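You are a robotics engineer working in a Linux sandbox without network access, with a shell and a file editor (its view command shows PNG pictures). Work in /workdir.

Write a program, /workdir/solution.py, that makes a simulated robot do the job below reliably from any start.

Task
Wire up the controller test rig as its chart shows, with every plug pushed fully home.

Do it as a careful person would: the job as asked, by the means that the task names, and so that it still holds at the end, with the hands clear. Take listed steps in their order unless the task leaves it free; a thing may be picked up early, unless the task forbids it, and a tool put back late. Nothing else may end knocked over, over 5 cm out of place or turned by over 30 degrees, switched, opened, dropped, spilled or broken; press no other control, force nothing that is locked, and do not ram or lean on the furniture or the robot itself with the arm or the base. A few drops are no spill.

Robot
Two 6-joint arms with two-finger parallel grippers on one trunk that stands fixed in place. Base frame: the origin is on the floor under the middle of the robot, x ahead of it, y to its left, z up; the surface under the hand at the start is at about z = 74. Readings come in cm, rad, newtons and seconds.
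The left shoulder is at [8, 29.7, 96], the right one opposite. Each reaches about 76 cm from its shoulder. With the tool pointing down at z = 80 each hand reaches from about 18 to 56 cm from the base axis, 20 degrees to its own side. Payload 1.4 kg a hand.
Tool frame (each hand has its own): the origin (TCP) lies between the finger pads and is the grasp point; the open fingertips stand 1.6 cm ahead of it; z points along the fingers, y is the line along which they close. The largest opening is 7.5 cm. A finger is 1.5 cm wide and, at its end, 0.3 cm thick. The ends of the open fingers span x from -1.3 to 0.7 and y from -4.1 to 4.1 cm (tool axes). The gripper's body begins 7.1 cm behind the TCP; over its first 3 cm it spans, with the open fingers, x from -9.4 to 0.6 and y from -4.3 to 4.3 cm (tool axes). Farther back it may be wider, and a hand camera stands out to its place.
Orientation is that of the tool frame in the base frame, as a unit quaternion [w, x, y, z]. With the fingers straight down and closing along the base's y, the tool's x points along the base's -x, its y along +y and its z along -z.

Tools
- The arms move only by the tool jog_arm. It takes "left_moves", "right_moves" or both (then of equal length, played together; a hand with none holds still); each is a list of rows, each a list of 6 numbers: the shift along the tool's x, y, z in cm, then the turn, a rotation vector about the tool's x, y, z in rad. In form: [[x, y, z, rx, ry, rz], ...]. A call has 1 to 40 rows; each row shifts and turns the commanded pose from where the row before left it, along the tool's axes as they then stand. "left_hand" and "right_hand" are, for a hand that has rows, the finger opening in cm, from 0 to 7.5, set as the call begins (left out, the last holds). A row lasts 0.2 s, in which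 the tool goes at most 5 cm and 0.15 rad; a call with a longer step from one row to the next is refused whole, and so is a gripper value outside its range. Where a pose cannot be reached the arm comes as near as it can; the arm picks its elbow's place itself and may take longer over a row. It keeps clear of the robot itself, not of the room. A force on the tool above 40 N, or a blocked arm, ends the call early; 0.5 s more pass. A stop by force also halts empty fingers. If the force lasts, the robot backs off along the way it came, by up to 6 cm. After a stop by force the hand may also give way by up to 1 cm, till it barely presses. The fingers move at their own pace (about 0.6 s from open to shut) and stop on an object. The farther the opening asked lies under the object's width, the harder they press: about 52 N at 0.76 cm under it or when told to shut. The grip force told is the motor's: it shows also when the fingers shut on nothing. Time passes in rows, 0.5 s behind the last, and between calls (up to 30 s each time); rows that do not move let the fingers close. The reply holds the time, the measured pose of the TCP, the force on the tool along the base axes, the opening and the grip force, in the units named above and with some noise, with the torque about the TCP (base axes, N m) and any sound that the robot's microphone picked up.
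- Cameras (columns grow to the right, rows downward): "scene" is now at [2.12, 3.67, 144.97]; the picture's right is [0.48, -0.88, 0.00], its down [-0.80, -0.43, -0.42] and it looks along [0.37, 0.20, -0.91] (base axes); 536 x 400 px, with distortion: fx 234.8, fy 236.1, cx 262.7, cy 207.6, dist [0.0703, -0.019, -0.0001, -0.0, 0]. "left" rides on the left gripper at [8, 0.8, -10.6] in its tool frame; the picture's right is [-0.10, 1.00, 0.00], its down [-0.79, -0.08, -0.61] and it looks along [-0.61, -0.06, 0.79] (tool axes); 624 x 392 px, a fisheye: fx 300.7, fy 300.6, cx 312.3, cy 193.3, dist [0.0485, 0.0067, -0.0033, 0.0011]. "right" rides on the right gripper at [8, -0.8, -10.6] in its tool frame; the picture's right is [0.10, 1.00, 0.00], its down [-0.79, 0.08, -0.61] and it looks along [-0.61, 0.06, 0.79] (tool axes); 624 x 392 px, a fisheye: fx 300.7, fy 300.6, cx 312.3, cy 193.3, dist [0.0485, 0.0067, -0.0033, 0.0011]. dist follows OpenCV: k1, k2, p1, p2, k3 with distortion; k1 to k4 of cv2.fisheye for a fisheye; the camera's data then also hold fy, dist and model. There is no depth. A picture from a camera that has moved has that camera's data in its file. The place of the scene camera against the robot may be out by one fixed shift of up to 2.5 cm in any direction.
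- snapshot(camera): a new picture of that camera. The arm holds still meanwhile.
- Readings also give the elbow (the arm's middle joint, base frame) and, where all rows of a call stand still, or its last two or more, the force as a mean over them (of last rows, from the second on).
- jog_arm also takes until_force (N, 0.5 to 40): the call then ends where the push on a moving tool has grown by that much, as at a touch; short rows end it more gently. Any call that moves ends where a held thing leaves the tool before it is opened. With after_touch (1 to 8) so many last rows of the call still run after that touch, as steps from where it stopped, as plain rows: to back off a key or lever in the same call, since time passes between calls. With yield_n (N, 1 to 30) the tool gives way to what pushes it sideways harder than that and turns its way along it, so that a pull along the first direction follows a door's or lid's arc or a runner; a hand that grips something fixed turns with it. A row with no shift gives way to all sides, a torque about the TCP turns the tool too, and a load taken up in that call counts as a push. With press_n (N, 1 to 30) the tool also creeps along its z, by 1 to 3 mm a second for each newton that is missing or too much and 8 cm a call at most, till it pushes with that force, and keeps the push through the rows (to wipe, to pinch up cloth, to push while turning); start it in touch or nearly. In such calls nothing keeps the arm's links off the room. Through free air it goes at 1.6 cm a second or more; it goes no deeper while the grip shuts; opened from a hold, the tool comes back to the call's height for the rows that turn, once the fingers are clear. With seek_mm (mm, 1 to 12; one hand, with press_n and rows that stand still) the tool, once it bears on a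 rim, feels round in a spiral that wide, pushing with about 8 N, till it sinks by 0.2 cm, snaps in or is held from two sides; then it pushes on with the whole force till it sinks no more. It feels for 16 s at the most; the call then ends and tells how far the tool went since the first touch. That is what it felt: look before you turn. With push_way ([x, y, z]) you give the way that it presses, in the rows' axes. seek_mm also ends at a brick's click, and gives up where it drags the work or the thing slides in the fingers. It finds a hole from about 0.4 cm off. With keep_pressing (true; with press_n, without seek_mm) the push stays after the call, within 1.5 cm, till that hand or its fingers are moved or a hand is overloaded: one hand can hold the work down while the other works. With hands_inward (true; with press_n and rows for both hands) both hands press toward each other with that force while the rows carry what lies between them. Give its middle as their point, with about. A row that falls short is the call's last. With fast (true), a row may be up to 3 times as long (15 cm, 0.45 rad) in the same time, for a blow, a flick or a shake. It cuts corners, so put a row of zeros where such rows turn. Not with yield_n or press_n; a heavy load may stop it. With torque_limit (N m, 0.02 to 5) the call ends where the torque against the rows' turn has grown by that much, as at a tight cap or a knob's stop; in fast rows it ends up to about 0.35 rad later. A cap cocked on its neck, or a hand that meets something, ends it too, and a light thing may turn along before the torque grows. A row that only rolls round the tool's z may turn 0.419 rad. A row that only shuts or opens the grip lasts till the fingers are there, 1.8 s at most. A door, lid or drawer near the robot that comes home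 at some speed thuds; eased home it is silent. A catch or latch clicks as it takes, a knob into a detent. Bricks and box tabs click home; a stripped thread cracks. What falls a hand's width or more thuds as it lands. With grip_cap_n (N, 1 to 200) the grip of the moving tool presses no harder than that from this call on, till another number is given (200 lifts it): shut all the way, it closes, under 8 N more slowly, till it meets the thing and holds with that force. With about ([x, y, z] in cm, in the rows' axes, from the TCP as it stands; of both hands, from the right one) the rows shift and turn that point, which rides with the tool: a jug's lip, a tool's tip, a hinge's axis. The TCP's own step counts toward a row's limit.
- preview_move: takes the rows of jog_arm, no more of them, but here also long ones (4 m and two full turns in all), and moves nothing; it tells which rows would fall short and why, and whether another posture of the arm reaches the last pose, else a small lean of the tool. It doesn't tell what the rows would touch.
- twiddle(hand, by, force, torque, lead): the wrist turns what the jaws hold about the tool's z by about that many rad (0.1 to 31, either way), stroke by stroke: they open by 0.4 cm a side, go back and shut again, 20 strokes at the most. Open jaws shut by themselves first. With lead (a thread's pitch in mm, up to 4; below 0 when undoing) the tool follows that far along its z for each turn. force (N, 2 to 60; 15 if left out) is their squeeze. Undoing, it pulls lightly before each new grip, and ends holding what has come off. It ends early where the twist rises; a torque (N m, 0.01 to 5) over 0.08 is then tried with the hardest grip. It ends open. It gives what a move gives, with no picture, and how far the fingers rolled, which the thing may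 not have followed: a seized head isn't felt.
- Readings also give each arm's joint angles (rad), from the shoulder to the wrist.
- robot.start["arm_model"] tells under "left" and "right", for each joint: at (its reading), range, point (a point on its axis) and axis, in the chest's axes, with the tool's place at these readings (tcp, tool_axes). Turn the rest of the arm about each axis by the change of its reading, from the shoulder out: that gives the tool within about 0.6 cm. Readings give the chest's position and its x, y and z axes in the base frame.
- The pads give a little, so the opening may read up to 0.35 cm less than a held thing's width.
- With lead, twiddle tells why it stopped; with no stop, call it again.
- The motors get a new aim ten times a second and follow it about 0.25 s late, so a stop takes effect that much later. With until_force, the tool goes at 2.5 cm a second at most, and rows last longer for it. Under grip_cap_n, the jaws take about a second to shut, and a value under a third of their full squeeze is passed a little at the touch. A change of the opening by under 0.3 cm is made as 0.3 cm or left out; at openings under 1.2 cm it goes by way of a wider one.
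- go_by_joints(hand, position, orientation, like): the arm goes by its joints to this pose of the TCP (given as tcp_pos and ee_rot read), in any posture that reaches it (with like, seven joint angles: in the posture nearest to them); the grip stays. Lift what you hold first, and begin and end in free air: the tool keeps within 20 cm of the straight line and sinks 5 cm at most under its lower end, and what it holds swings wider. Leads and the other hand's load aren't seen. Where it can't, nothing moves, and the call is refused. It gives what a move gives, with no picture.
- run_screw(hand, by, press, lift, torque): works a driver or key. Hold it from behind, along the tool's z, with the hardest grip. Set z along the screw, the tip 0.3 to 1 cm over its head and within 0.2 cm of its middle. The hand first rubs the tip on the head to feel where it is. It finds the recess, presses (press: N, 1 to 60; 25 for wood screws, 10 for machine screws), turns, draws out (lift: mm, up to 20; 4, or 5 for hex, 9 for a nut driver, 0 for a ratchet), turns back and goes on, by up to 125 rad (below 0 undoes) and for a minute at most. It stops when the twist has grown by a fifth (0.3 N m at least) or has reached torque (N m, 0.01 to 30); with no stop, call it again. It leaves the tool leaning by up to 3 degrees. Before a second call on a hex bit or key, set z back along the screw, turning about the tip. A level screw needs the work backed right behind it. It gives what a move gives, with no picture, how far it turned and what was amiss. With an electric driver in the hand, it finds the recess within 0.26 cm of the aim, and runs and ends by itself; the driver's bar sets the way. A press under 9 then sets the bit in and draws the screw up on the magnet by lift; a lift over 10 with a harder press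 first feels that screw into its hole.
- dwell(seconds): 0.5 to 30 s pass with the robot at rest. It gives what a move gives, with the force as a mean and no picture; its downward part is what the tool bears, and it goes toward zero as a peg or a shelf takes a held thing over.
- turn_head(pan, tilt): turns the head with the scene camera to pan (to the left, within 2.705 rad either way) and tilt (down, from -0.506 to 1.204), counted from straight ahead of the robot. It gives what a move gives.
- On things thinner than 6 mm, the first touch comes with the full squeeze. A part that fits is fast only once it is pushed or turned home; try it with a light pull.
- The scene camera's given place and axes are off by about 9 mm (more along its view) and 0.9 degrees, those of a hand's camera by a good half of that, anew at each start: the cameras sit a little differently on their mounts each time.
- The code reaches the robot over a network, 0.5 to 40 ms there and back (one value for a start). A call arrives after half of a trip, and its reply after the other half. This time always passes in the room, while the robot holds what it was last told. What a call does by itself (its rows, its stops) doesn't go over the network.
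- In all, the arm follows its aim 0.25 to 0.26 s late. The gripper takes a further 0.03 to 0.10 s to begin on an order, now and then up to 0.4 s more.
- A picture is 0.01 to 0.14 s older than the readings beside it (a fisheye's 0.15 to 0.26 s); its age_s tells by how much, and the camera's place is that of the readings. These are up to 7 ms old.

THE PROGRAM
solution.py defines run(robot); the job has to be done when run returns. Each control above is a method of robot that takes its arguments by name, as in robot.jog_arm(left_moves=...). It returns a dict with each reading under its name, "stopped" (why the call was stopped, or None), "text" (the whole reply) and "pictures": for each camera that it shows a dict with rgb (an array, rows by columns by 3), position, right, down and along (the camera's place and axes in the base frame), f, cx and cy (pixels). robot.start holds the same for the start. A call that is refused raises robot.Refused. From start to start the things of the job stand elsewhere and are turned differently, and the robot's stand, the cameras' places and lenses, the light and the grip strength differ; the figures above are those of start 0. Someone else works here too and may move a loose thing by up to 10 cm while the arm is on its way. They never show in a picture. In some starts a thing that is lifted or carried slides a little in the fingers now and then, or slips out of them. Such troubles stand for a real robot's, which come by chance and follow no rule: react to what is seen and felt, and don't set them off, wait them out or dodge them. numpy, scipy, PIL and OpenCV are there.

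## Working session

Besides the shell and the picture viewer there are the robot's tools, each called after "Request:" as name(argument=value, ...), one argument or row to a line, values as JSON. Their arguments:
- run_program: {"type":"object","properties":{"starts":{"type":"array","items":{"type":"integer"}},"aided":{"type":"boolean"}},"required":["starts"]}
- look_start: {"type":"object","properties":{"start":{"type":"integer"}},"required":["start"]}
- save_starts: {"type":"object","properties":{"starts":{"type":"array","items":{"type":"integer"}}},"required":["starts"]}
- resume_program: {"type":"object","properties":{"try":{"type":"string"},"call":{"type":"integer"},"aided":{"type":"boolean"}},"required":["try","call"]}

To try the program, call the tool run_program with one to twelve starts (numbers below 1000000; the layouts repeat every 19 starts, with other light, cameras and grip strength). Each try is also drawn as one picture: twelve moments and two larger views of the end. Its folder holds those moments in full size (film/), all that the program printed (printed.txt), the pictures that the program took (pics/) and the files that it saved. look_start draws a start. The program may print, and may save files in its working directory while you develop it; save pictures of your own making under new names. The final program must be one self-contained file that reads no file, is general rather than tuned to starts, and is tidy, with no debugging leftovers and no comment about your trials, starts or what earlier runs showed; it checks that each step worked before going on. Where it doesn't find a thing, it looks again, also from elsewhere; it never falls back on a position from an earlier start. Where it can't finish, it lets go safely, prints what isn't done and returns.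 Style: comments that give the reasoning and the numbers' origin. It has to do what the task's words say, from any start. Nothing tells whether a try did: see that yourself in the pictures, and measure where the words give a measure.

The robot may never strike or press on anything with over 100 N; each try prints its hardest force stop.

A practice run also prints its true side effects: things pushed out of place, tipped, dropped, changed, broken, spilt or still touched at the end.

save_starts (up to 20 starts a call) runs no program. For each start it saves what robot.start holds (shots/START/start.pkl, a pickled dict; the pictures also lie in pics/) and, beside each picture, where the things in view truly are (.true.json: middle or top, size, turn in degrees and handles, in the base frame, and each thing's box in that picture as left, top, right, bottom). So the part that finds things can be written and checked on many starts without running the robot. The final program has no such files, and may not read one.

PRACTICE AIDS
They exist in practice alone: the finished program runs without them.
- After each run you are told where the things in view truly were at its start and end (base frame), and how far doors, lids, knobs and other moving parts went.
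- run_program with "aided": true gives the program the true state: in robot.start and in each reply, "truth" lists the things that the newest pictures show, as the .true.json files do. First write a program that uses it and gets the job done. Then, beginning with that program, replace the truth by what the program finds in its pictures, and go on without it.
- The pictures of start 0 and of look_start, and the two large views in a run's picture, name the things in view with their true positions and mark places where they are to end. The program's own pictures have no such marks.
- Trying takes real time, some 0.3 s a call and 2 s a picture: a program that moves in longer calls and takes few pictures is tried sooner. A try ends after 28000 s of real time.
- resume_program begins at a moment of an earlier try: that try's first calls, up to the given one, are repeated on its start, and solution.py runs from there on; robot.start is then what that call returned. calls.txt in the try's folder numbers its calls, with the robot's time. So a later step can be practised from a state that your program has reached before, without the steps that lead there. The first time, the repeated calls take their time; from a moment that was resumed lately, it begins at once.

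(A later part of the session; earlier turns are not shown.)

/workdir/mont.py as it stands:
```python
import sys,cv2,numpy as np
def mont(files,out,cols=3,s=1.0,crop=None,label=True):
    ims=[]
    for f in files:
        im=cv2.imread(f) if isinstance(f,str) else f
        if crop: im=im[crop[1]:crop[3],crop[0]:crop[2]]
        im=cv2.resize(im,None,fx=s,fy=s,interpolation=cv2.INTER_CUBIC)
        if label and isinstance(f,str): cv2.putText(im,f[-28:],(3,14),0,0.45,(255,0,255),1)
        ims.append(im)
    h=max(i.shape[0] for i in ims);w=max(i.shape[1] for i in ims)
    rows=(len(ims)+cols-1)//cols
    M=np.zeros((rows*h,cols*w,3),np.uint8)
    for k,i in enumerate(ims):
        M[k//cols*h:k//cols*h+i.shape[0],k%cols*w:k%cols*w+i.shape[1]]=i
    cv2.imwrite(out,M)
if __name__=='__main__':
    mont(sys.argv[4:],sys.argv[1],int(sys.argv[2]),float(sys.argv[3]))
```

Request:
run_program(
  starts=[3,13],
)

```text
start 3: the program ran to its end; ended at 41 s after 50 calls; force stops 0; side effects: none; picture: runs/004_start3/film.png
truly, at the start (base frame, cm): green lead middle [30.4, 39.5, 74.2]; green audio plug middle [41.0, 45.1, 74.5], turned -85.0 degrees; green audio plug middle [41.9, 36.0, 74.5], turned -85.0 degrees; yellow lead middle [26.2, 18.5, 74.2]; yellow slim data plug middle [35.3, 25.8, 74.5], turned -75.0 degrees; yellow wide data plug middle [37.9, 17.0, 74.5], turned -75.0 degrees; red lead middle [31.0, 4.9, 74.2]; red barrel plug middle [41.7, 9.2, 74.6], turned -88.0 degrees; red barrel plug middle [42.0, 0.0, 74.6], turned -88.0 degrees; blue lead middle [28.3, -11.1, 74.2]; blue video plug middle [35.0, -1.4, 74.6], turned -58.0 degrees; blue video plug middle [39.9, -9.2, 74.6], turned -58.0 degrees; door lever middle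 [8.9, 52.2, 102.1], turned to -0.0 degrees (shut 0.0, open 40.0); stick module carton middle [37.0, -28.6, 75.0], turned -90.0 degrees; battery carton middle [46.0, -28.6, 74.9], turned -90.0 degrees; spares box left side middle [29.0, -37.2, 74.1], turned to 0.0 degrees (shut 90.0, open 0.0)
truly, at the end (base frame, cm): green lead middle [30.4, 39.5, 74.2]; green audio plug middle [41.0, 45.1, 74.5], turned -85.0 degrees; green audio plug middle [41.9, 36.0, 74.5], turned -85.0 degrees; yellow lead middle [26.2, 18.5, 74.2]; yellow slim data plug middle [35.3, 25.8, 74.5], turned -75.0 degrees; yellow wide data plug middle [37.9, 17.0, 74.5], turned -75.0 degrees; red lead middle [31.0, 4.9, 74.2]; red barrel plug middle [41.7, 9.2, 74.6], turned -88.0 degrees; red barrel plug middle [42.0, 0.0, 74.6], turned -88.0 degrees; blue lead middle [28.3, -11.1, 74.2]; blue video plug middle [35.0, -1.4, 74.6], turned -58.0 degrees; blue video plug middle [39.9, -9.2, 74.6], turned -58.0 degrees; stick module carton middle [37.0, -28.6, 75.0], turned -90.0 degrees; battery carton middle [46.0, -28.6, 74.9], turned -90.0 degrees; spares box left back ear middle [37.3, -37.2, 74.1], turned to 0.0 degrees (shut 90.0, open 0.0); spares box left side middle [29.0, -37.2, 74.1], turned to 0.0 degrees (shut 90.0, open 0.0)
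truly, parts that move: door lever turns from 0 (shut) to 40 (open) degrees: -0 at the start, -0 to -0 on the way, -0 at the end; spares box left side turns from 90 (shut) to 0 (open) degrees: 0 at the start, 0 to 0 on the way, 0 at the end; spares box left back ear turns from 90 (shut) to 0 (open) degrees: 0 at the start, 0 to 0 on the way, 0 at the end; spares box left lid wing turns from 90 (shut) to 0 (open) degrees: 0 at the start, 0 to 0 on the way, 0 at the end
9] F [2.7, -0.3, -1.2] gap 7.5 None [] t 5.9
left go [46. 26. 80.] err [-0.42 -0.26 -0.01] rot [ 0.15  0.45 -0.55] F [-1.0, 0.6, 1.4] gap 7.5 None [] t 7.3
left go [38. 22. 82.] err [ 0.24 -0.09 -0.14] rot [-0.18 -0.41 -0.69] F [2.1, -1.2, -1.1] gap 7.5 None [] t 8.8
left go [45. 18. 80.] err [-0.2   0.19  0.1 ] rot [0.21 0.37 0.9 ] F [-1.7, 0.1, 0.9] gap 7.5 None [] t 10.3
left go [36. 14. 86.] err [ 0.17 -0.09 -0.06] rot [-0.21  0.04 -0.63] F [-0.9, 1.6, -1.4] gap 7.5 None [] t 11.9
left go [45. 10. 80.] err [ 0.02  0.19 -0.04] rot [0.18 0.21 0.54] F [-0.3, 0.0, 0.9] gap 7.5 None [] t 13.4
left go [42.  6. 84.] err [ 0.29  0.1  -0.09] rot [ 0.21 -0.95 -0.11] F [-2.8, 1.6, -0.1] gap 7.5 None [] t 14.8
left go [45.  2. 80.] err [-0.15  0.05 -0.06] rot [-0.04  0.57 -0.72] F [-0.3, 1.1, 1.3] gap 7.5 None [] t 16.3
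left go [44. -4. 81.] err [ 0.14 -0.14  0.1 ] rot [-0.51 -0.68  0.61] F [-2.9, 3.3, 0.4] gap 7.5 None [] t 17.6
left go [42. 12. 90.] err [ 0.06  0.06 -0.33] rot [ 0.11 -0.25  0.57] F [0.2, 0.5, -1.0] gap 7.5 None [] t 19.6
left go [42. 25. 90.] err [-0.06  0.14 -0.26] rot [0.41 0.6  0.61] F [3.2, -1.4, -0.3] gap 7.5 None [] t 21.1
left go [36. 36. 92.] err [-0.2  -0.02 -0.24] rot [0.16 1.21 0.86] F [1.8, 1.0, 0.2] gap 7.5 None [] t 22.4
right go [ 44. -14.  81.] err [-0.03  0.02  0.11] rot [0.18 0.45 0.64] F [-0.6, 0.3, 1.5] gap 7.5 None [] t 24.4
right go [46. -9. 80.] err [0.   0.26 0.16] rot [ 0.57 -0.16  0.98] F [-3.3, -2.4, 2.3] gap 7.5 None [] t 25.7
right go [38. -5. 84.] err [0.13 0.04 0.08] rot [-0.2  -0.66  0.17] F [1.2, 1.3, -1.9] gap 7.5 None [] t 27.2
right go [46.  0. 80.] err [-0.14  0.19  0.2 ] rot [0.46 0.09 0.48] F [-2.9, -2.2, 1.3] gap 7.5 None [] t 28.8
right go [40.  4. 82.] err [ 0.02 -0.03 -0.07] rot [0.42 0.28 0.71] F [-2.4, -1.8, 0.0] gap 7.5 None [] t 30.1
right go [45.  8. 80.] err [-0.07 -0.23  0.12] rot [-0.18 -0.03 -0.48] F [-1.7, -0.1, 1.3] gap 7.5 None [] t 31.9
right go [42. 14. 84.] err [0.28 0.23 0.43] rot [ 0.29 -1.21  0.34] F [-0.4, -0.8, 1.0] gap 7.5 None [] t 33.2
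right go [42. -4. 90.] err [ 0.39  0.16 -0.2 ] rot [-0.3  -0.33 -0.49] F [2.6, 3.1, -0.5] gap 7.5 None [] t 35.1
right go [36. -8. 92.] err [ 0.31  0.09 -0.26] rot [-0.23 -0.34 -0.46] F [2.1, 1.4, -0.8] gap 1.55 None [] t 36.7
left go [36. 14. 94.] err [ 0.22  0.15 -0.14] rot [ 0.41 -0.47  0.54] F [-2.5, 0.7, -1.4] gap 7.5 None [] t 39.8
left go [36. 10. 96.] err [ 0.22  0.2  -0.33] rot [ 0.61 -0.14  0.5 ] F [-2.0, 0.3, -2.3] gap 7.5 None [] t 41.2

start 13: the program ran to its end; ended at 42 s after 50 calls; force stops 0; side effects: none; picture: runs/004_start13/film.png
truly, at the start (base frame, cm): green lead middle [25.1, 37.2, 74.2]; green audio plug middle [36.8, 40.3, 74.5], turned -98.0 degrees; green audio plug middle [35.5, 31.2, 74.5], turned -98.0 degrees; yellow lead middle [32.4, 20.4, 74.2]; yellow slim data plug middle [42.2, 26.8, 74.5], turned -80.0 degrees; yellow wide data plug middle [43.9, 17.8, 74.5], turned -80.0 degrees; red lead middle [27.2, 15.0, 74.4]; red barrel plug middle [38.9, 13.9, 74.6], turned -118.0 degrees; red barrel plug middle [34.6, 5.6, 74.6], turned -120.0 degrees; blue lead middle [26.7, -8.2, 74.2]; blue video plug middle [36.0, -0.9, 74.6], turned -75.0 degrees; blue video plug middle [38.3, -9.8, 74.6], turned -75.0 degrees; door lever middle [8.9, 52.2, 102.1], turned to -0.0 degrees (shut 0.0, open 40.0); stick module carton middle [37.0, -28.6, 75.0], turned -90.0 degrees; battery carton middle [46.0, -28.6, 74.9], turned -90.0 degrees; spares box left side middle [29.0, -37.2, 74.1], turned to 0.0 degrees (shut 90.0, open 0.0)
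truly, at the end (base frame, cm): green lead middle [25.1, 37.2, 74.2]; green audio plug middle [36.8, 40.3, 74.5], turned -98.0 degrees; green audio plug middle [35.5, 31.2, 74.5], turned -98.0 degrees; yellow lead middle [32.4, 20.4, 74.2]; yellow slim data plug middle [42.2, 26.8, 74.5], turned -80.0 degrees; yellow wide data plug middle [43.9, 17.8, 74.5], turned -80.0 degrees; red lead middle [27.2, 15.0, 74.4]; red barrel plug middle [38.9, 13.9, 74.6], turned -118.0 degrees; red barrel plug middle [34.6, 5.6, 74.6], turned -120.0 degrees; blue lead middle [26.7, -8.2, 74.2]; blue video plug middle [36.0, -0.9, 74.6], turned -75.0 degrees; blue video plug middle [38.3, -9.8, 74.6], turned -75.0 degrees; stick module carton middle [37.0, -28.6, 75.0], turned -90.0 degrees; battery carton middle [46.0, -28.6, 74.9], turned -90.0 degrees; spares box left back ear middle [37.3, -37.2, 74.1], turned to 0.0 degrees (shut 90.0, open 0.0); spares box left side middle [29.0, -37.2, 74.1], turned to 0.0 degrees (shut 90.0, open 0.0)
truly, parts that move: door lever turns from 0 (shut) to 40 (open) degrees: -0 at the start, -0 to -0 on the way, -0 at the end; spares box left side turns from 90 (shut) to 0 (open) degrees: 0 at the start, 0 to 0 on the way, 0 at the end; spares box left back ear turns from 90 (shut) to 0 (open) degrees: 0 at the start, 0 to 0 on the way, 0 at the end; spares box left lid wing turns from 90 (shut) to 0 (open) degrees: 0 at the start, 0 to 0 on the way, 0 at the end
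 None [] t 6.0
left go [46. 26. 80.] err [-0.17  0.17 -0.03] rot [-0.32  0.45 -1.03] F [-2.3, 1.0, 1.8] gap 7.49 None [] t 7.3
left go [38. 22. 82.] err [ 0.13  0.04 -0.2 ] rot [-0.48  0.14 -0.74] F [0.5, -0.1, -1.0] gap 7.49 None [] t 8.9
left go [45. 18. 80.] err [-0.19  0.18 -0.17] rot [0.17 0.23 0.65] F [-2.8, 1.4, 1.8] gap 7.49 None [] t 10.5
left go [36. 14. 86.] err [ 0.14 -0.17 -0.07] rot [-0.27  0.04 -0.88] F [0.6, -1.3, -1.5] gap 7.49 None [] t 12.0
left go [45. 10. 80.] err [-0.13  0.11 -0.09] rot [0.36 0.45 0.82] F [-3.4, 1.4, 0.7] gap 7.49 None [] t 13.6
left go [42.  6. 84.] err [ 0.19 -0.01 -0.02] rot [ 0.05 -0.7  -0.38] F [-2.2, 1.2, -0.3] gap 7.49 None [] t 14.9
left go [45.  2. 80.] err [-0.29  0.13  0.11] rot [-0.24  0.82 -0.89] F [-2.8, 1.7, 0.8] gap 7.49 None [] t 16.5
left go [44. -4. 81.] err [ 0.19 -0.32  0.39] rot [-0.68 -0.66  0.8 ] F [0.4, 0.0, 0.5] gap 7.49 None [] t 17.8
left go [42. 12. 90.] err [ 0.08  0.19 -0.38] rot [ 0.21 -0.26  0.81] F [-0.4, -0.1, -1.1] gap 7.49 None [] t 19.8
left go [42. 25. 90.] err [-0.19  0.16 -0.41] rot [0.17 0.71 0.7 ] F [2.9, 0.6, 0.0] gap 7.49 None [] t 21.3
left go [36. 36. 92.] err [-0.58 -0.03 -0.75] rot [0.25 1.68 2.05] F [1.7, 1.0, 1.0] gap 7.49 None [] t 22.5
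right go [ 44. -14.  81.] err [-0.1  -0.35 -0.12] rot [-0.15  0.57  0.55] F [-2.6, -1.4, 1.5] gap 7.49 None [] t 24.4
right go [46. -9. 80.] err [-0.4   0.08 -0.1 ] rot [0.04 0.68 1.2 ] F [-5.4, -2.2, 3.7] gap 7.49 None [] t 25.8
right go [38. -5. 84.] err [ 0.25 -0.19 -0.19] rot [-0.16 -0.43  0.42] F [1.4, 1.5, -0.8] gap 7.49 None [] t 27.4
right go [46.  0. 80.] err [-0.79 -0.26  0.11] rot [-1.59  1.65  0.17] F [-10.0, -3.1, 7.5] gap 7.49 None [] t 28.9
right go [40.  4. 82.] err [ 0.03  0.34 -0.02] rot [0.43 0.39 0.7 ] F [-1.4, -1.0, -1.5] gap 7.49 None [] t 30.3
right go [45.  8. 80.] err [-0.11 -0.05 -0.02] rot [-0.23  0.11 -0.38] F [-2.6, -1.2, 1.2] gap 7.49 None [] t 32.0
right go [42. 14. 84.] err [0.19 0.4  0.21] rot [ 0.6  -0.94  0.42] F [-2.3, -3.0, -1.2] gap 7.49 None [] t 33.4
right go [42. -4. 90.] err [ 0.16  0.11 -0.34] rot [-0.29 -0.33 -0.6 ] F [-0.6, 0.2, -0.6] gap 7.49 None [] t 35.4
right go [36. -8. 92.] err [ 0.04  0.02 -0.19] rot [-0.34 -0.23 -0.8 ] F [3.5, 2.0, 0.1] gap 1.5 None [] t 36.9
left go [36. 14. 94.] err [ 0.25  0.33 -0.02] rot [ 0.16 -0.5   0.8 ] F [-1.8, -0.3, -0.4] gap 7.49 None [] t 40.1
left go [36. 10. 96.] err [0.11 0.26 0.05] rot [ 0.46 -0.08  0.65] F [-3.4, 0.5, -1.6] gap 7.49 None [] t 41.5
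```

```bash
cd /workdir; ls runs/004_start3/pics | grep png | tail -8; python3 -c "
from mont import *
import glob
f=sorted(glob.glob('runs/004_start3/pics/*.png'))
f2=sorted(glob.glob('runs/004_start13/pics/*right.png'))
ims=[cv2.imread(x)[::-1,::-1].copy() for x in [f[-4],f[-3],f[-1],f2[4]]]
mont(ims,'v/a.png',2,1.5)
"
```

```text
042_right.png
044_right.png
046_right.png
049_right.png
052_left.png
053_right.png
054_scene.png
056_left.png
```

View /workdir/v/a.png

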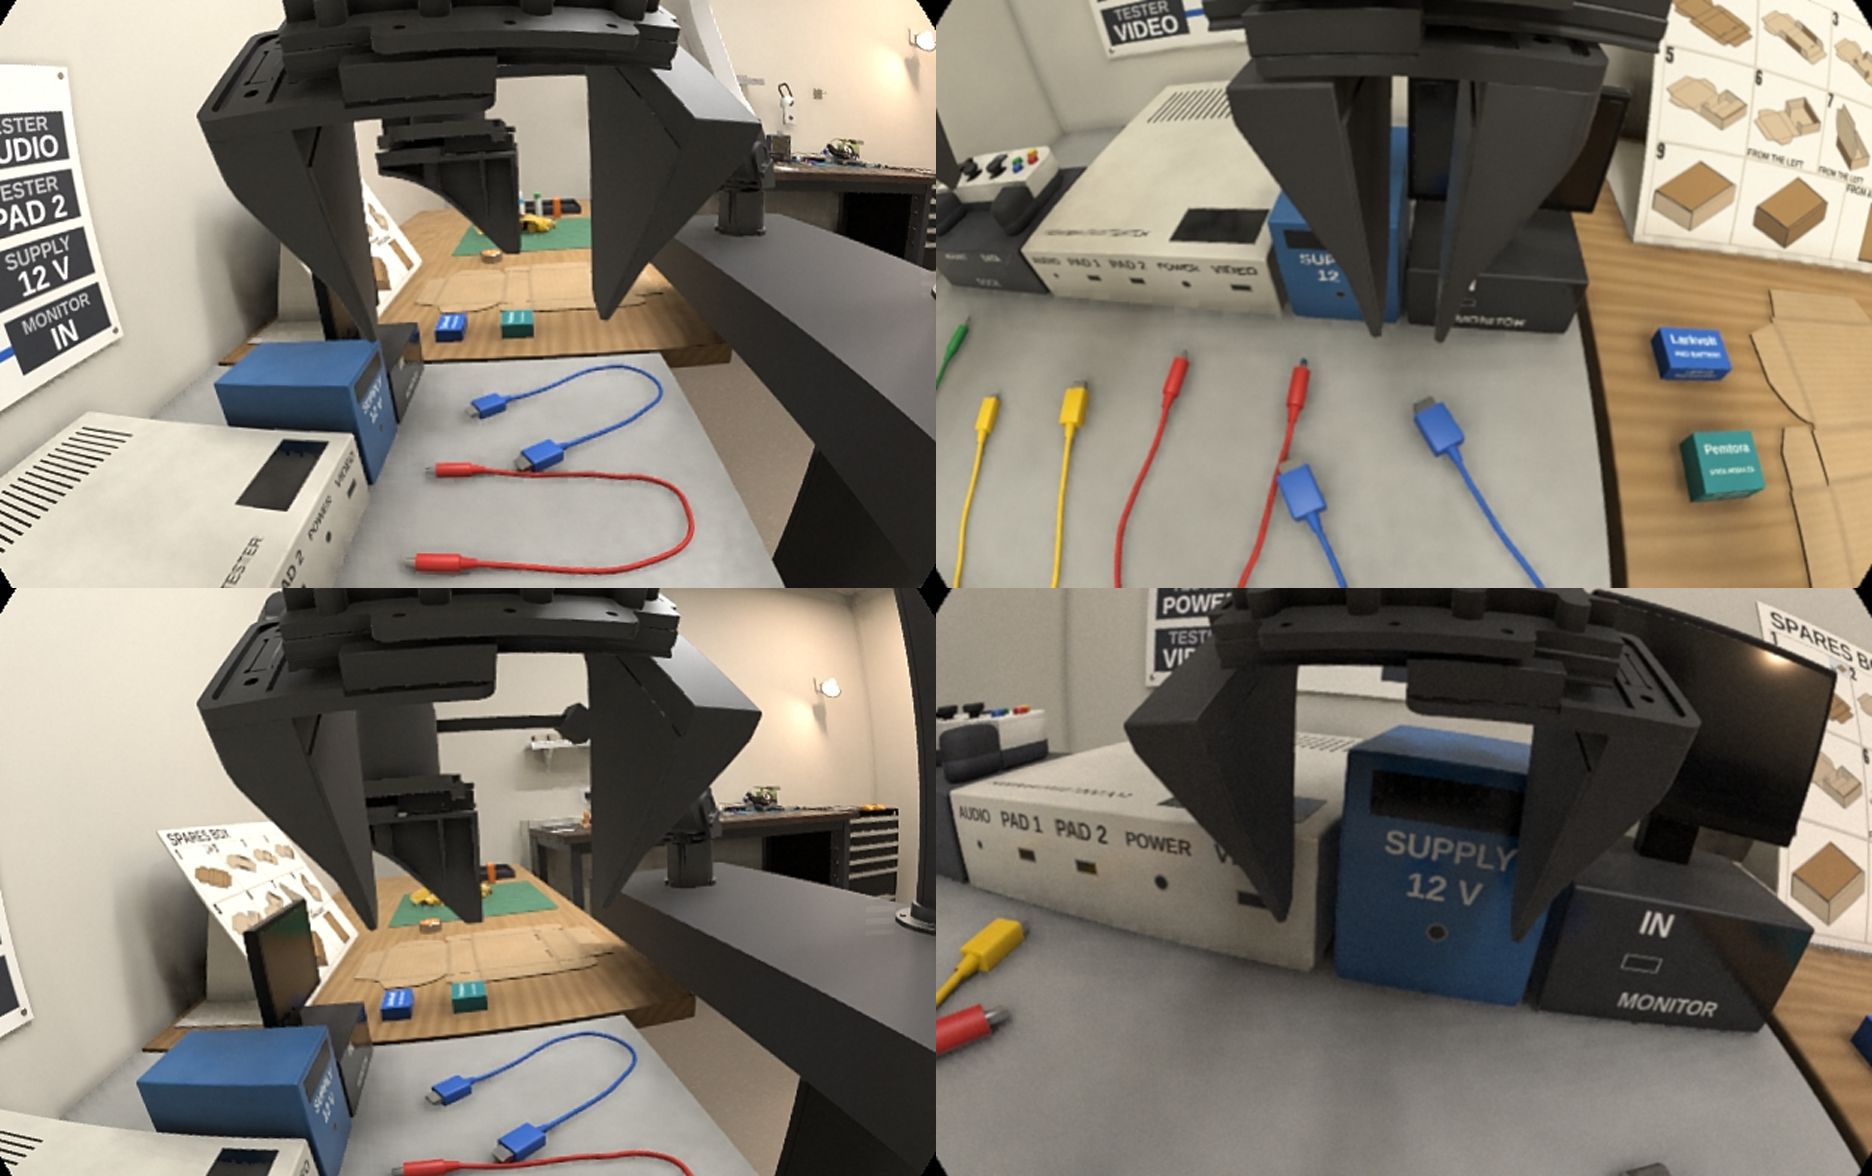

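```bash
cd /workdir; cat > cam.py <<'E'
import numpy as np, cv2, json, glob, pickle
from scipy.spatial.transform import Rotation as Rot
np.set_printoptions(precision=2,suppress=True,linewidth=170)
class Cam:
    def __init__(s,d,rgb=None):
        s.rgb=d['rgb'] if rgb is None else rgb
        s.p=np.array(d['position'],float)
        R=np.array([d['right'],d['down'],d['along']],float).T
        s.R=Rot.from_matrix(R).as_matrix()
        s.f=np.array([d['f'],d.get('fy',d['f'])]); s.c=np.array([d['cx'],d['cy']]); s.k=np.array(d['dist']); s.fish=d['model']=='fisheye'
    def px(s,Q):
        x,y,z=Q[...,0],Q[...,1],Q[...,2]; k=s.k
        if s.fish:
            r=np.hypot(x,y)+1e-9; t=np.arctan2(r,z); t2=t*t
            g=t*(1+t2*(k[0]+t2*(k[1]+t2*(k[2]+t2*k[3]))))/r
            return np.stack([x*g,y*g],-1)*s.f+s.c
        a,b=x/z,y/z; r2=a*a+b*b; g=1+r2*(k[0]+r2*(k[1]+r2*k[4]))
        return np.stack([a*g+2*k[2]*a*b+k[3]*(r2+2*a*a),b*g+k[2]*(r2+2*b*b)+2*k[3]*a*b],-1)*s.f+s.c
    def proj(s,P,p=None,R=None):
        return s.px((np.asarray(P,float)-(s.p if p is None else p))@(s.R if R is None else R))
    def ray(s,uv):
        m=(np.asarray(uv,float)-s.c)/s.f; rd=np.linalg.norm(m,axis=-1)+1e-9;k=s.k;t=rd.copy()
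        for _ in range(12):
            t2=t*t
            t=rd/(1+t2*(k[0]+t2*(k[1]+t2*(k[2]+t2*k[3])))) if s.fish else rd/(1+t2*(k[0]+t2*(k[1]+t2*k[4])))
        if not s.fish: t=np.arctan(t)
        return np.concatenate([m*(np.sin(t)/rd)[...,None],np.cos(t)[...,None]],-1)@s.R.T
    def sample(s,P,img=None):
        uv=s.proj(P).astype(np.float32)
        return cv2.remap(s.rgb if img is None else img,uv[...,0],uv[...,1],cv2.INTER_CUBIC)
def load(png):
    c=Cam(json.load(open(png[:-4]+'.json')),cv2.imread(png)[...,::-1].copy()); c.name=png; return c
def save(n,rgb): cv2.imwrite(n,np.ascontiguousarray(np.clip(rgb,0,255).astype(np.uint8)[...,::-1] if rgb.ndim==3 else np.clip(rgb,0,255).astype(np.uint8)))
E
python3 - <<'E'
from cam import *
cams=[load(f) for f in sorted(glob.glob('runs/004_start3/pics/*.png')) if 'scene' not in f and '000_' not in f][:20]
Y,Z=np.meshgrid(np.arange(45,-20,-.04),np.arange(83,73,-.04))
P=np.stack([Y*0+48.5,Y,Z],-1)
out=[cams[i].sample(P) for i in [0,3,5,7,13,15,16]]
save('v/a.png',np.vstack(out))
E
```

```text
(no output)
```

View /workdir/v/a.png

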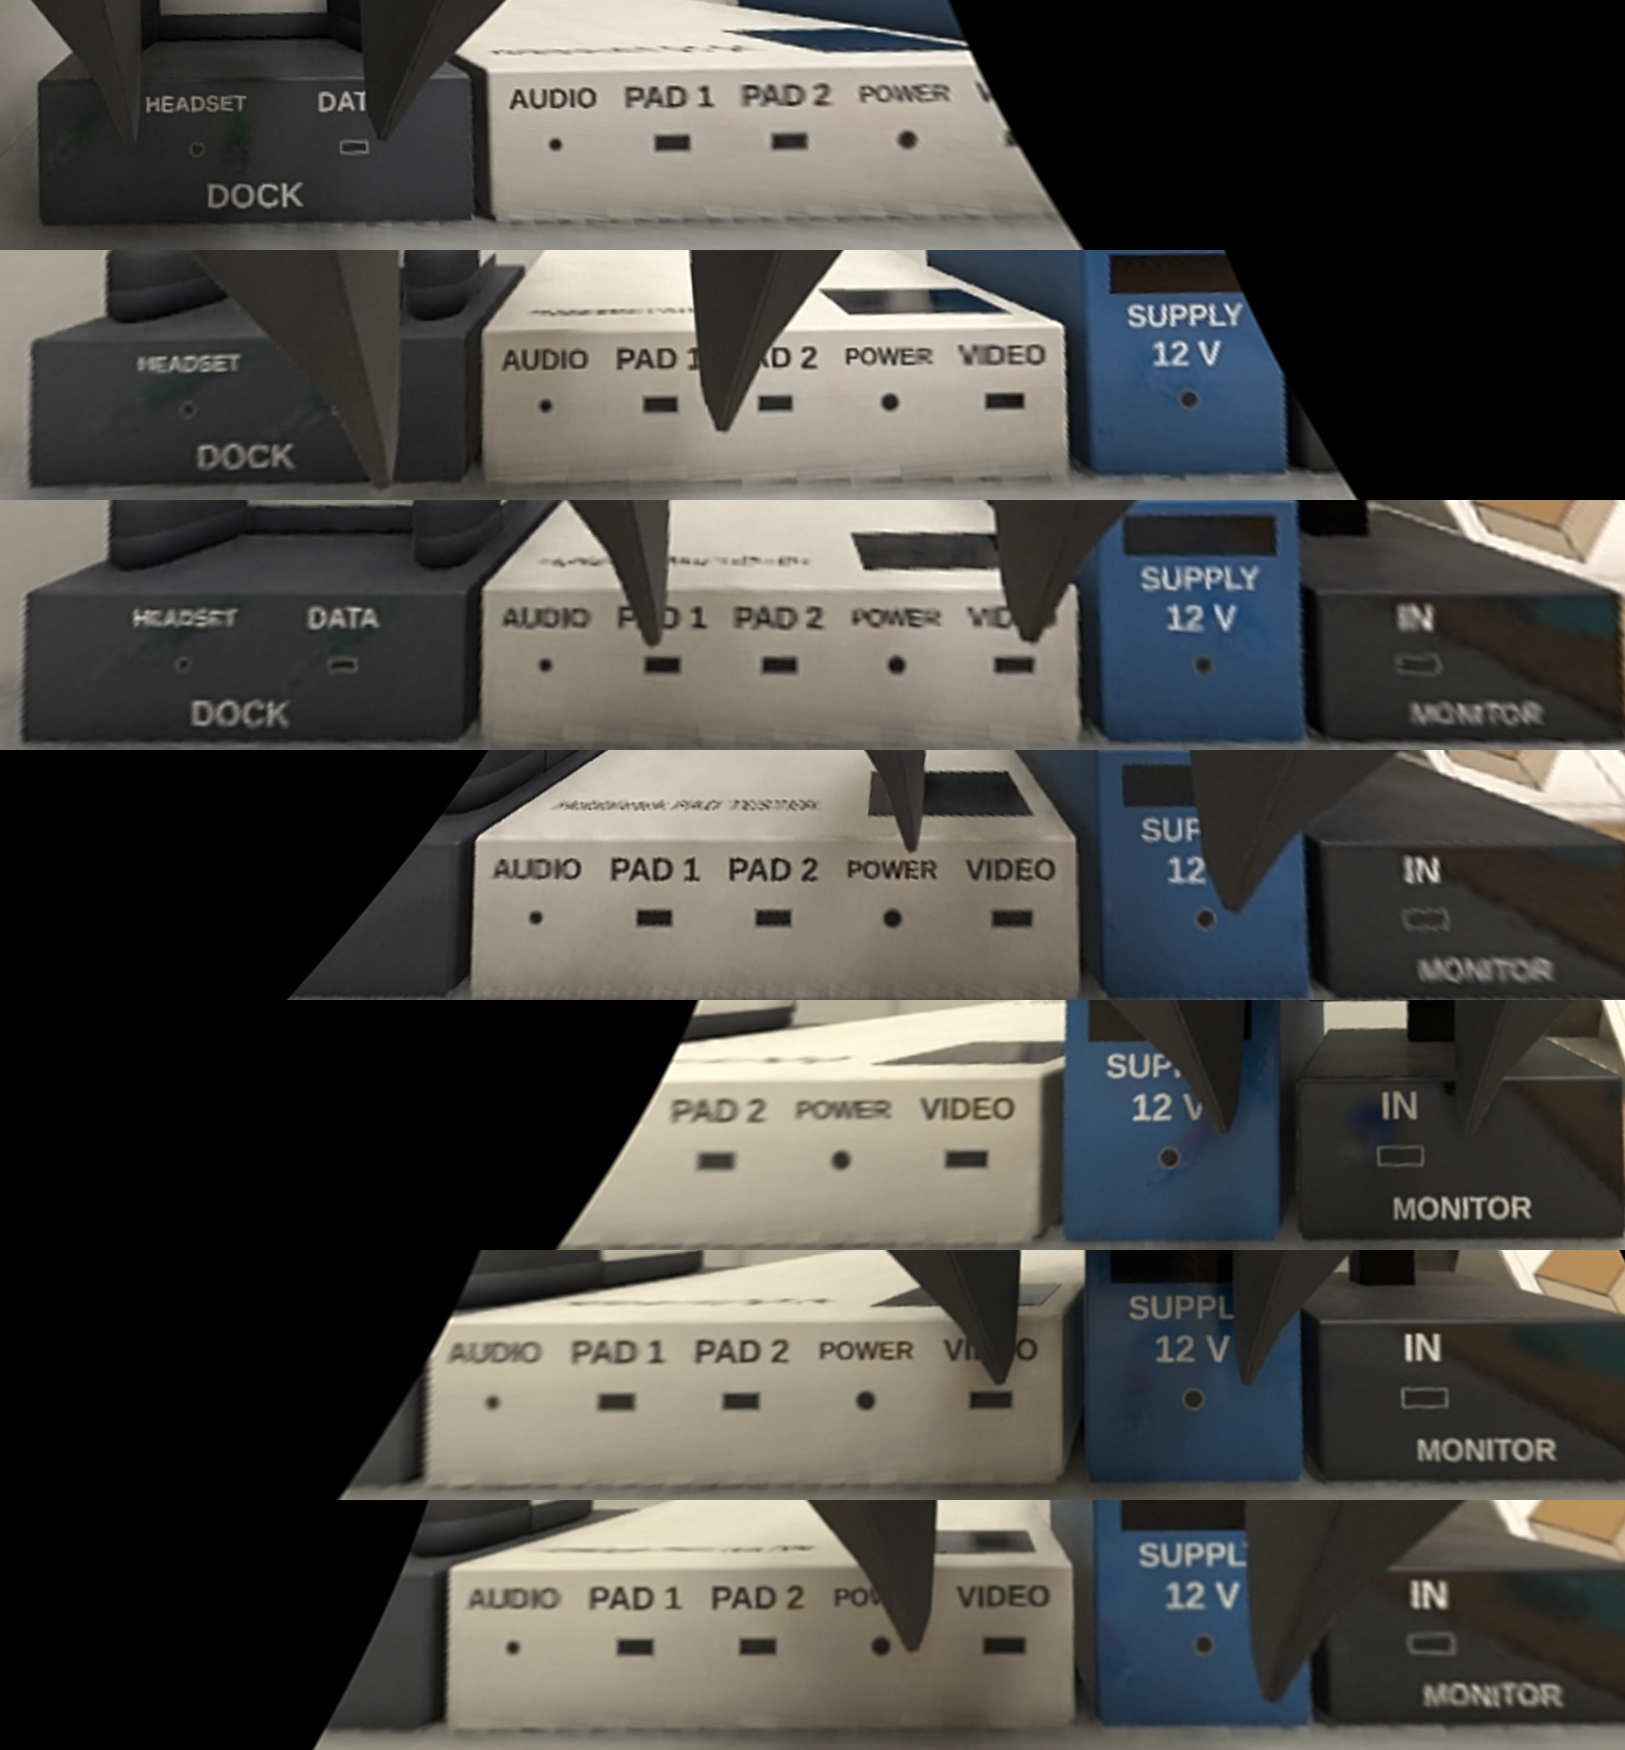

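```bash
cd /workdir; cat > ba.py <<'E'
from cam import *
from scipy.optimize import least_squares
from scipy.sparse import lil_matrix
import copy
# initial marks from one rectified strip (px at 25/cm), rig frame: origin under PAD2 socket
X0=48.0
def strip(c,x,y0,y1,z0,z1,res,img=None):
    Y,Z=np.meshgrid(y0-np.arange(int(round((y0-y1)*res))+1)/res,z0-np.arange(int(round((z0-z1)*res))+1)/res)
    return c.sample(np.stack([Y*0+x,Y,Z],-1),img)
cams=[load(f) for d in ['004_start3','004_start13','003_start8'] for f in sorted(glob.glob(f'runs/{d}/pics/*.png')) if 'scene' not in f and '000_' not in f and int(f.split('/')[-1][:3])<50]
for c in cams:
    c.g=cv2.cvtColor(c.rgb,cv2.COLOR_RGB2GRAY).astype(np.float32); c.p0=c.p.copy(); c.R0=c.R.copy()
# name: (ref cam, px, py, w, h) in the strips at x=48.5
init={'HEADSET':(0,196,103,110,30),'sH':(0,197,149,32,32),'sD':(0,353,147,40,30),'DOCK':(0,254,195,110,36),'DATA':(5,343,117,84,32),
'AUDIO':(7,537,119,98,32),'PAD1':(7,655,119,100,32),'PAD2':(7,773,119,100,32),'POWER':(7,892,119,100,32),'VIDEO':(7,1011,119,100,32),
'sA':(7,535,168,32,32),'s1':(7,654,168,52,32),'s2':(7,773,168,52,32),'sP':(7,892,168,36,36),'sV':(7,1012,168,56,32),
'SUPPLY':(3,1184,66,120,32),'12V':(3,1187,103,80,34),'sS':(3,1188,149,36,36),'IN':(15,1422,97,50,36),'sM':(15,1424,148,62,36),'MONITOR':(15,1486,199,150,34)}
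pos5={'HEADSET':(184,118),'sH':(183,164),'sD':(343,164),'DOCK':(240,213),'DATA':(343,117),'AUDIO':(546,117),'PAD1':(662,117),'PAD2':(779,117),'POWER':(896,117),'VIDEO':(1014,117),'sA':(545,164),'s1':(662,164),'s2':(779,164),'sP':(896,164),'sV':(1014,164),'SUPPLY':(1200,78),'12V':(1202,117),'sS':(1203,164),'IN':(1416,117),'sM':(1418,164),'MONITOR':(1476,213)}
names=list(init); RES=25
T={};P={}
for n,(i,u,v,w,h) in init.items():
    T[n]=strip(cams[i],48.5,45-(u-w//2)/25,45-(u+w//2)/25,83-(v-h//2)/25,83-(v+h//2)/25,25,cams[i].g)
    P[n]=np.array([X0,13.8+(779-pos5[n][0])/25*.97,77+(164-pos5[n][1])/25*.97])
def match(c,n,s):
    h,w=T[n].shape;p=P[n];a=(w-1)/2/RES+s;b=(h-1)/2/RES+s
    uv=c.proj(p)
    if not(15<uv[0]<609 and 10<uv[1]<380): return None
    im=strip(c,p[0],p[1]+a,p[1]-a,p[2]+b,p[2]-b,RES,c.g)
    m=cv2.matchTemplate(im,T[n],cv2.TM_CCOEFF_NORMED); j,i=np.unravel_index(m.argmax(),m.shape)
    if not(0<i<m.shape[1]-1 and 0<j<m.shape[0]-1): return None
    sub=lambda a,b,c:(a-c)/(2*(a-2*b+c))
    d=np.array([0,s-(i+sub(*m[j,i-1:i+2]))/RES,s-(j+sub(*m[j-1:j+2,i]))/RES])
    return c.proj(p+d),m.max(),p+d
def pnp(c,obs):
    Q=np.array([P[n] for n in obs]);U=np.array([obs[n][0] for n in obs])
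    def f(x): return np.r_[(c.proj(Q,c.p0+x[:3],Rot.from_rotvec(x[3:]).as_matrix()@c.R0)-U).ravel(),x[:3]/3,x[3:]/.15]
    x=np.r_[c.p-c.p0,Rot.from_matrix(c.R@c.R0.T).as_rotvec()]
    x=least_squares(f,x,loss='soft_l1').x;x=least_squares(f,x,loss='cauchy').x
    c.p=c.p0+x[:3];c.R=Rot.from_rotvec(x[3:]).as_matrix()@c.R0
    return np.linalg.norm(f(x)[:-6].reshape(-1,2),axis=1)
for it,(s,th) in enumerate([(2.0,.7),(.8,.7),(.4,.75),(.24,.85),(.24,.88),(.24,.9),(.24,.9)]):
    for c in cams:
        c.obs={n:o for n in names if (o:=match(c,n,s)) and o[1]>th}
        if len(c.obs)>=5:
            e=pnp(c,c.obs); c.obs={n:o for (n,o),x in zip(c.obs.items(),e) if x<(4 if it<3 else 1.5)}
    good=[c for c in cams if len(c.obs)>=6]
    if it<1: continue
    O=[(i,names.index(n),o[0]) for i,c in enumerate(good) for n,o in c.obs.items()]
    ci=np.array([o[0] for o in O]);pi=np.array([o[1] for o in O]);U=np.array([o[2] for o in O]);N=len(names)
    p0=np.array([c.p0 for c in good]);R0=np.array([c.R0 for c in good])
    def f(x):
        Q=x[:3*N].reshape(-1,3);C=x[3*N:].reshape(-1,6)
        R=Rot.from_rotvec(C[:,3:]).as_matrix()@R0
        q=np.einsum('ni,nij->nj',Q[pi]-(p0+C[:,:3])[ci],R[ci])
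        return np.r_[(good[0].px(q)-U).ravel(),(C*[.1,.1,.1,3,3,3]).ravel()]
    x=np.r_[np.array([P[n] for n in names]).ravel(),np.array([np.r_[c.p-c.p0,Rot.from_matrix(c.R@c.R0.T).as_rotvec()] for c in good]).ravel()]
    r=least_squares(f,x,loss='soft_l1',f_scale=.3,x_scale='jac',max_nfev=25);x=r.x
    for k,n in enumerate(names):P[n]=x[3*k:3*k+3]
    for c,C in zip(good,x[3*N:].reshape(-1,6)): c.p=c.p0+C[:3];c.R=Rot.from_rotvec(C[3:]).as_matrix()@c.R0
    print(it,len(good),len(O),np.sqrt(np.mean(r.fun[:2*len(O)]**2)))
    for n in names:
        h,w=T[n].shape;p=P[n];a=(w-1)/2/RES;b=(h-1)/2/RES;acc=0
        for c in good:
            if n in c.obs:
                im=strip(c,p[0],p[1]+a,p[1]-a,p[2]+b,p[2]-b,RES,c.g);acc=acc+(im-im.mean())/im.std()/np.linalg.norm(c.p-p)**3
        if np.ndim(acc):T[n]=(acc/acc.std()).astype(np.float32)
for n in names:print(n,P[n],sum(n in c.obs for c in good))
for c in good[::3]: print(c.name[5:],c.p-c.p0,np.degrees(Rot.from_matrix(c.R@c.R0.T).as_rotvec()),len(c.obs))
pickle.dump((good,P,T),open('ba.pkl','wb'))
E
time python3 ba.py
```

```text
1 44 588 0.07147888394573468
2 44 615 0.055462589333381024
3 44 564 0.04209505595591337
4 44 530 0.0417276213413675
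5 44 488 0.040986094458336016
6 44 481 0.04091998027700828
HEADSET [47.59 37.02 79.34] 10
sH [47.52 37.02 77.56] 8
sD [47.48 30.93 77.52] 9
DOCK [47.48 34.84 75.72] 17
DATA [47.55 30.9  79.31] 14
AUDIO [47.5  23.11 79.24] 24
PAD1 [47.47 18.61 79.21] 24
PAD2 [47.45 14.13 79.2 ] 31
POWER [47.42  9.63 79.18] 26
VIDEO [47.39  5.16 79.16] 20
sA [47.43 23.11 77.46] 36
s1 [47.4  18.6  77.44] 38
s2 [47.38 14.12 77.42] 39
sP [47.35  9.66 77.41] 41
sV [47.32  5.17 77.39] 34
SUPPLY [47.39 -2.01 80.54] 24
12V [47.35 -2.06 79.11] 30
sS [47.28 -2.   77.35] 27
IN [ 47.31 -10.2   79.04] 18
sM [ 47.24 -10.24  77.27] 11
MONITOR [ 4398828.55 -2359126.9   8267554.01] 0
004_start3/pics/004_left.png [-0.57 -0.4   0.5 ] [1.44 0.57 0.28] 12
004_start3/pics/011_left.png [-0.58 -0.06  0.33] [ 0.9  -0.13 -0.35] 13
004_start3/pics/018_left.png [-0.69  0.1   0.24] [0.82 0.13 0.37] 11
004_start3/pics/025_left.png [-0.72  0.4  -0.02] [ 0.21 -0.17  0.14] 8
004_start3/pics/033_right.png [ 0.46  0.62 -0.43] [ 0.81  0.18 -0.34] 9
004_start3/pics/039_right.png [ 0.48  0.38 -0.55] [ 0.79  0.31 -0.02] 12
004_start3/pics/046_right.png [ 0.68  0.5  -0.99] [ 0.97 -0.04 -0.13] 12
004_start13/pics/007_left.png [0.21 0.17 0.34] [ 1.1  -2.74 -2.15] 12
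004_start13/pics/013_left.png [-0.39  0.19  0.25] [-0.08 -2.13 -2.05] 15
004_start13/pics/020_left.png [-0.21  0.13 -0.27] [-1.28 -2.15 -2.45] 13
004_start13/pics/027_left.png [-0.17  0.11 -0.59] [-1.01 -2.11 -2.23] 12
004_start13/pics/035_right.png [-0.06 -0.53  0.52] [-1.68  2.26  2.19] 9
004_start13/pics/042_right.png [ 0.2  -0.94  0.36] [-2.28  2.36  2.49] 10
004_start13/pics/049_right.png [ 0.52 -0.57  0.15] [-1.21  1.89  1.91] 9
003_start8/pics/021_right.png [ 1.55 -0.51 -0.32] [-1.41  1.56  2.12] 6
real	0m11.616s
user	0m15.979s
sys	0m0.760s
```

```bash
cd /workdir; cat > ortho.py <<'E'
from cam import *
good,P,T=pickle.load(open('ba.pkl','rb')); P.pop('MONITOR')
Q=np.array(list(P.values())); n=np.linalg.svd(Q-Q.mean(0))[2][2]; n*=np.sign(n[0])
S=np.array([P[k] for k in P if k[0]=='s']); y=np.linalg.svd(S-S.mean(0))[2][0]; y*=np.sign(y[1]); y-=n*(y@n); y/=np.linalg.norm(y)
R=np.array([n,y,np.cross(n,y)]).T; o=P['s2']; sc=18/np.linalg.norm(P['sA']-P['sV'])
print(sc)
for k in P: print(k,((P[k]-o)@R*sc).round(3).tolist())
for c in good: c.p=(c.p-o)@R*sc; c.R=R.T@c.R
pickle.dump(good,open('ba2.pkl','wb'))
res=50
Y,Z=np.meshgrid(30-np.arange(64*res)/res,7-np.arange(11*res)/res); G=np.stack([Y*0,Y,Z],-1)
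stack=[];W=[]
for c in good:
    if 'start8' in c.name: continue
    uv=c.proj(G); ok=(uv[...,0]>3)&(uv[...,0]<620)&(uv[...,1]>3)&(uv[...,1]<388)
    # finger mask: median picture of that camera is dark and steady there
    same=[k.g for k in good if k.name.split('/')[1]==c.name.split('/')[1] and k.name[-8:]==c.name[-8:]]
    m=(np.percentile(same,90,axis=0)<110); m[:140]=0; m=cv2.dilate(m.astype(np.uint8),np.ones((9,9)))
    ok&=cv2.remap(m,uv[...,0].astype(np.float32),uv[...,1].astype(np.float32),0)==0
    w=ok*(np.abs(c.p[0])/np.linalg.norm(G-c.p,axis=-1)**3)**2
    stack.append(c.sample(G).astype(np.float32)*w[...,None].astype(np.float32));W.append(w.astype(np.float32))
    if len(stack)>1: stack=[stack[0]+stack[1]];W=[W[0]+W[1]]
A=stack[0]/(W[0][...,None]+1e-12); np.save('ortho.npy',A)
B=(255*(A/255)**.7).astype(np.uint8).copy()
for yy in range(-34,31):
    cv2.line(B,((30-yy)*res,0),((30-yy)*res,10),(255,0,0)); 
    if yy%2==0: cv2.putText(B,str(yy),((30-yy)*res-8,24),0,.45,(255,0,0))
for zz in range(-3,7):
    for x0 in (0,1600): cv2.line(B,(x0,(7-zz)*res),(x0+10,(7-zz)*res),(255,0,0));cv2.putText(B,str(zz),(x0+12,(7-zz)*res+4),0,.45,(255,0,0))
save('v/a.png',np.vstack([B[:,:1600],B[:,1600:]]))
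E
python3 ortho.py
```

```text
1.0033808549945595
HEADSET [0.013, 22.99, 1.795]
sH [0.003, 22.984, 0.012]
sD [-0.002, 16.867, 0.006]
DOCK [0.04, 20.783, -1.828]
DATA [0.008, 16.847, 1.806]
AUDIO [0.009, 9.029, 1.776]
PAD1 [0.012, 4.516, 1.776]
PAD2 [0.011, 0.022, 1.788]
POWER [0.011, -4.491, 1.79]
VIDEO [0.011, -8.98, 1.797]
sA [-0.002, 9.02, -0.008]
s1 [-0.003, 4.499, -0.002]
s2 [0.0, 0.0, 0.0]
sP [-0.001, -4.471, 0.016]
sV [-0.001, -8.98, 0.016]
SUPPLY [0.004, -16.163, 3.225]
12V [0.016, -16.227, 1.786]
sS [0.004, -16.173, 0.018]
IN [0.025, -24.393, 1.771]
sM [0.01, -24.447, -0.008]
```

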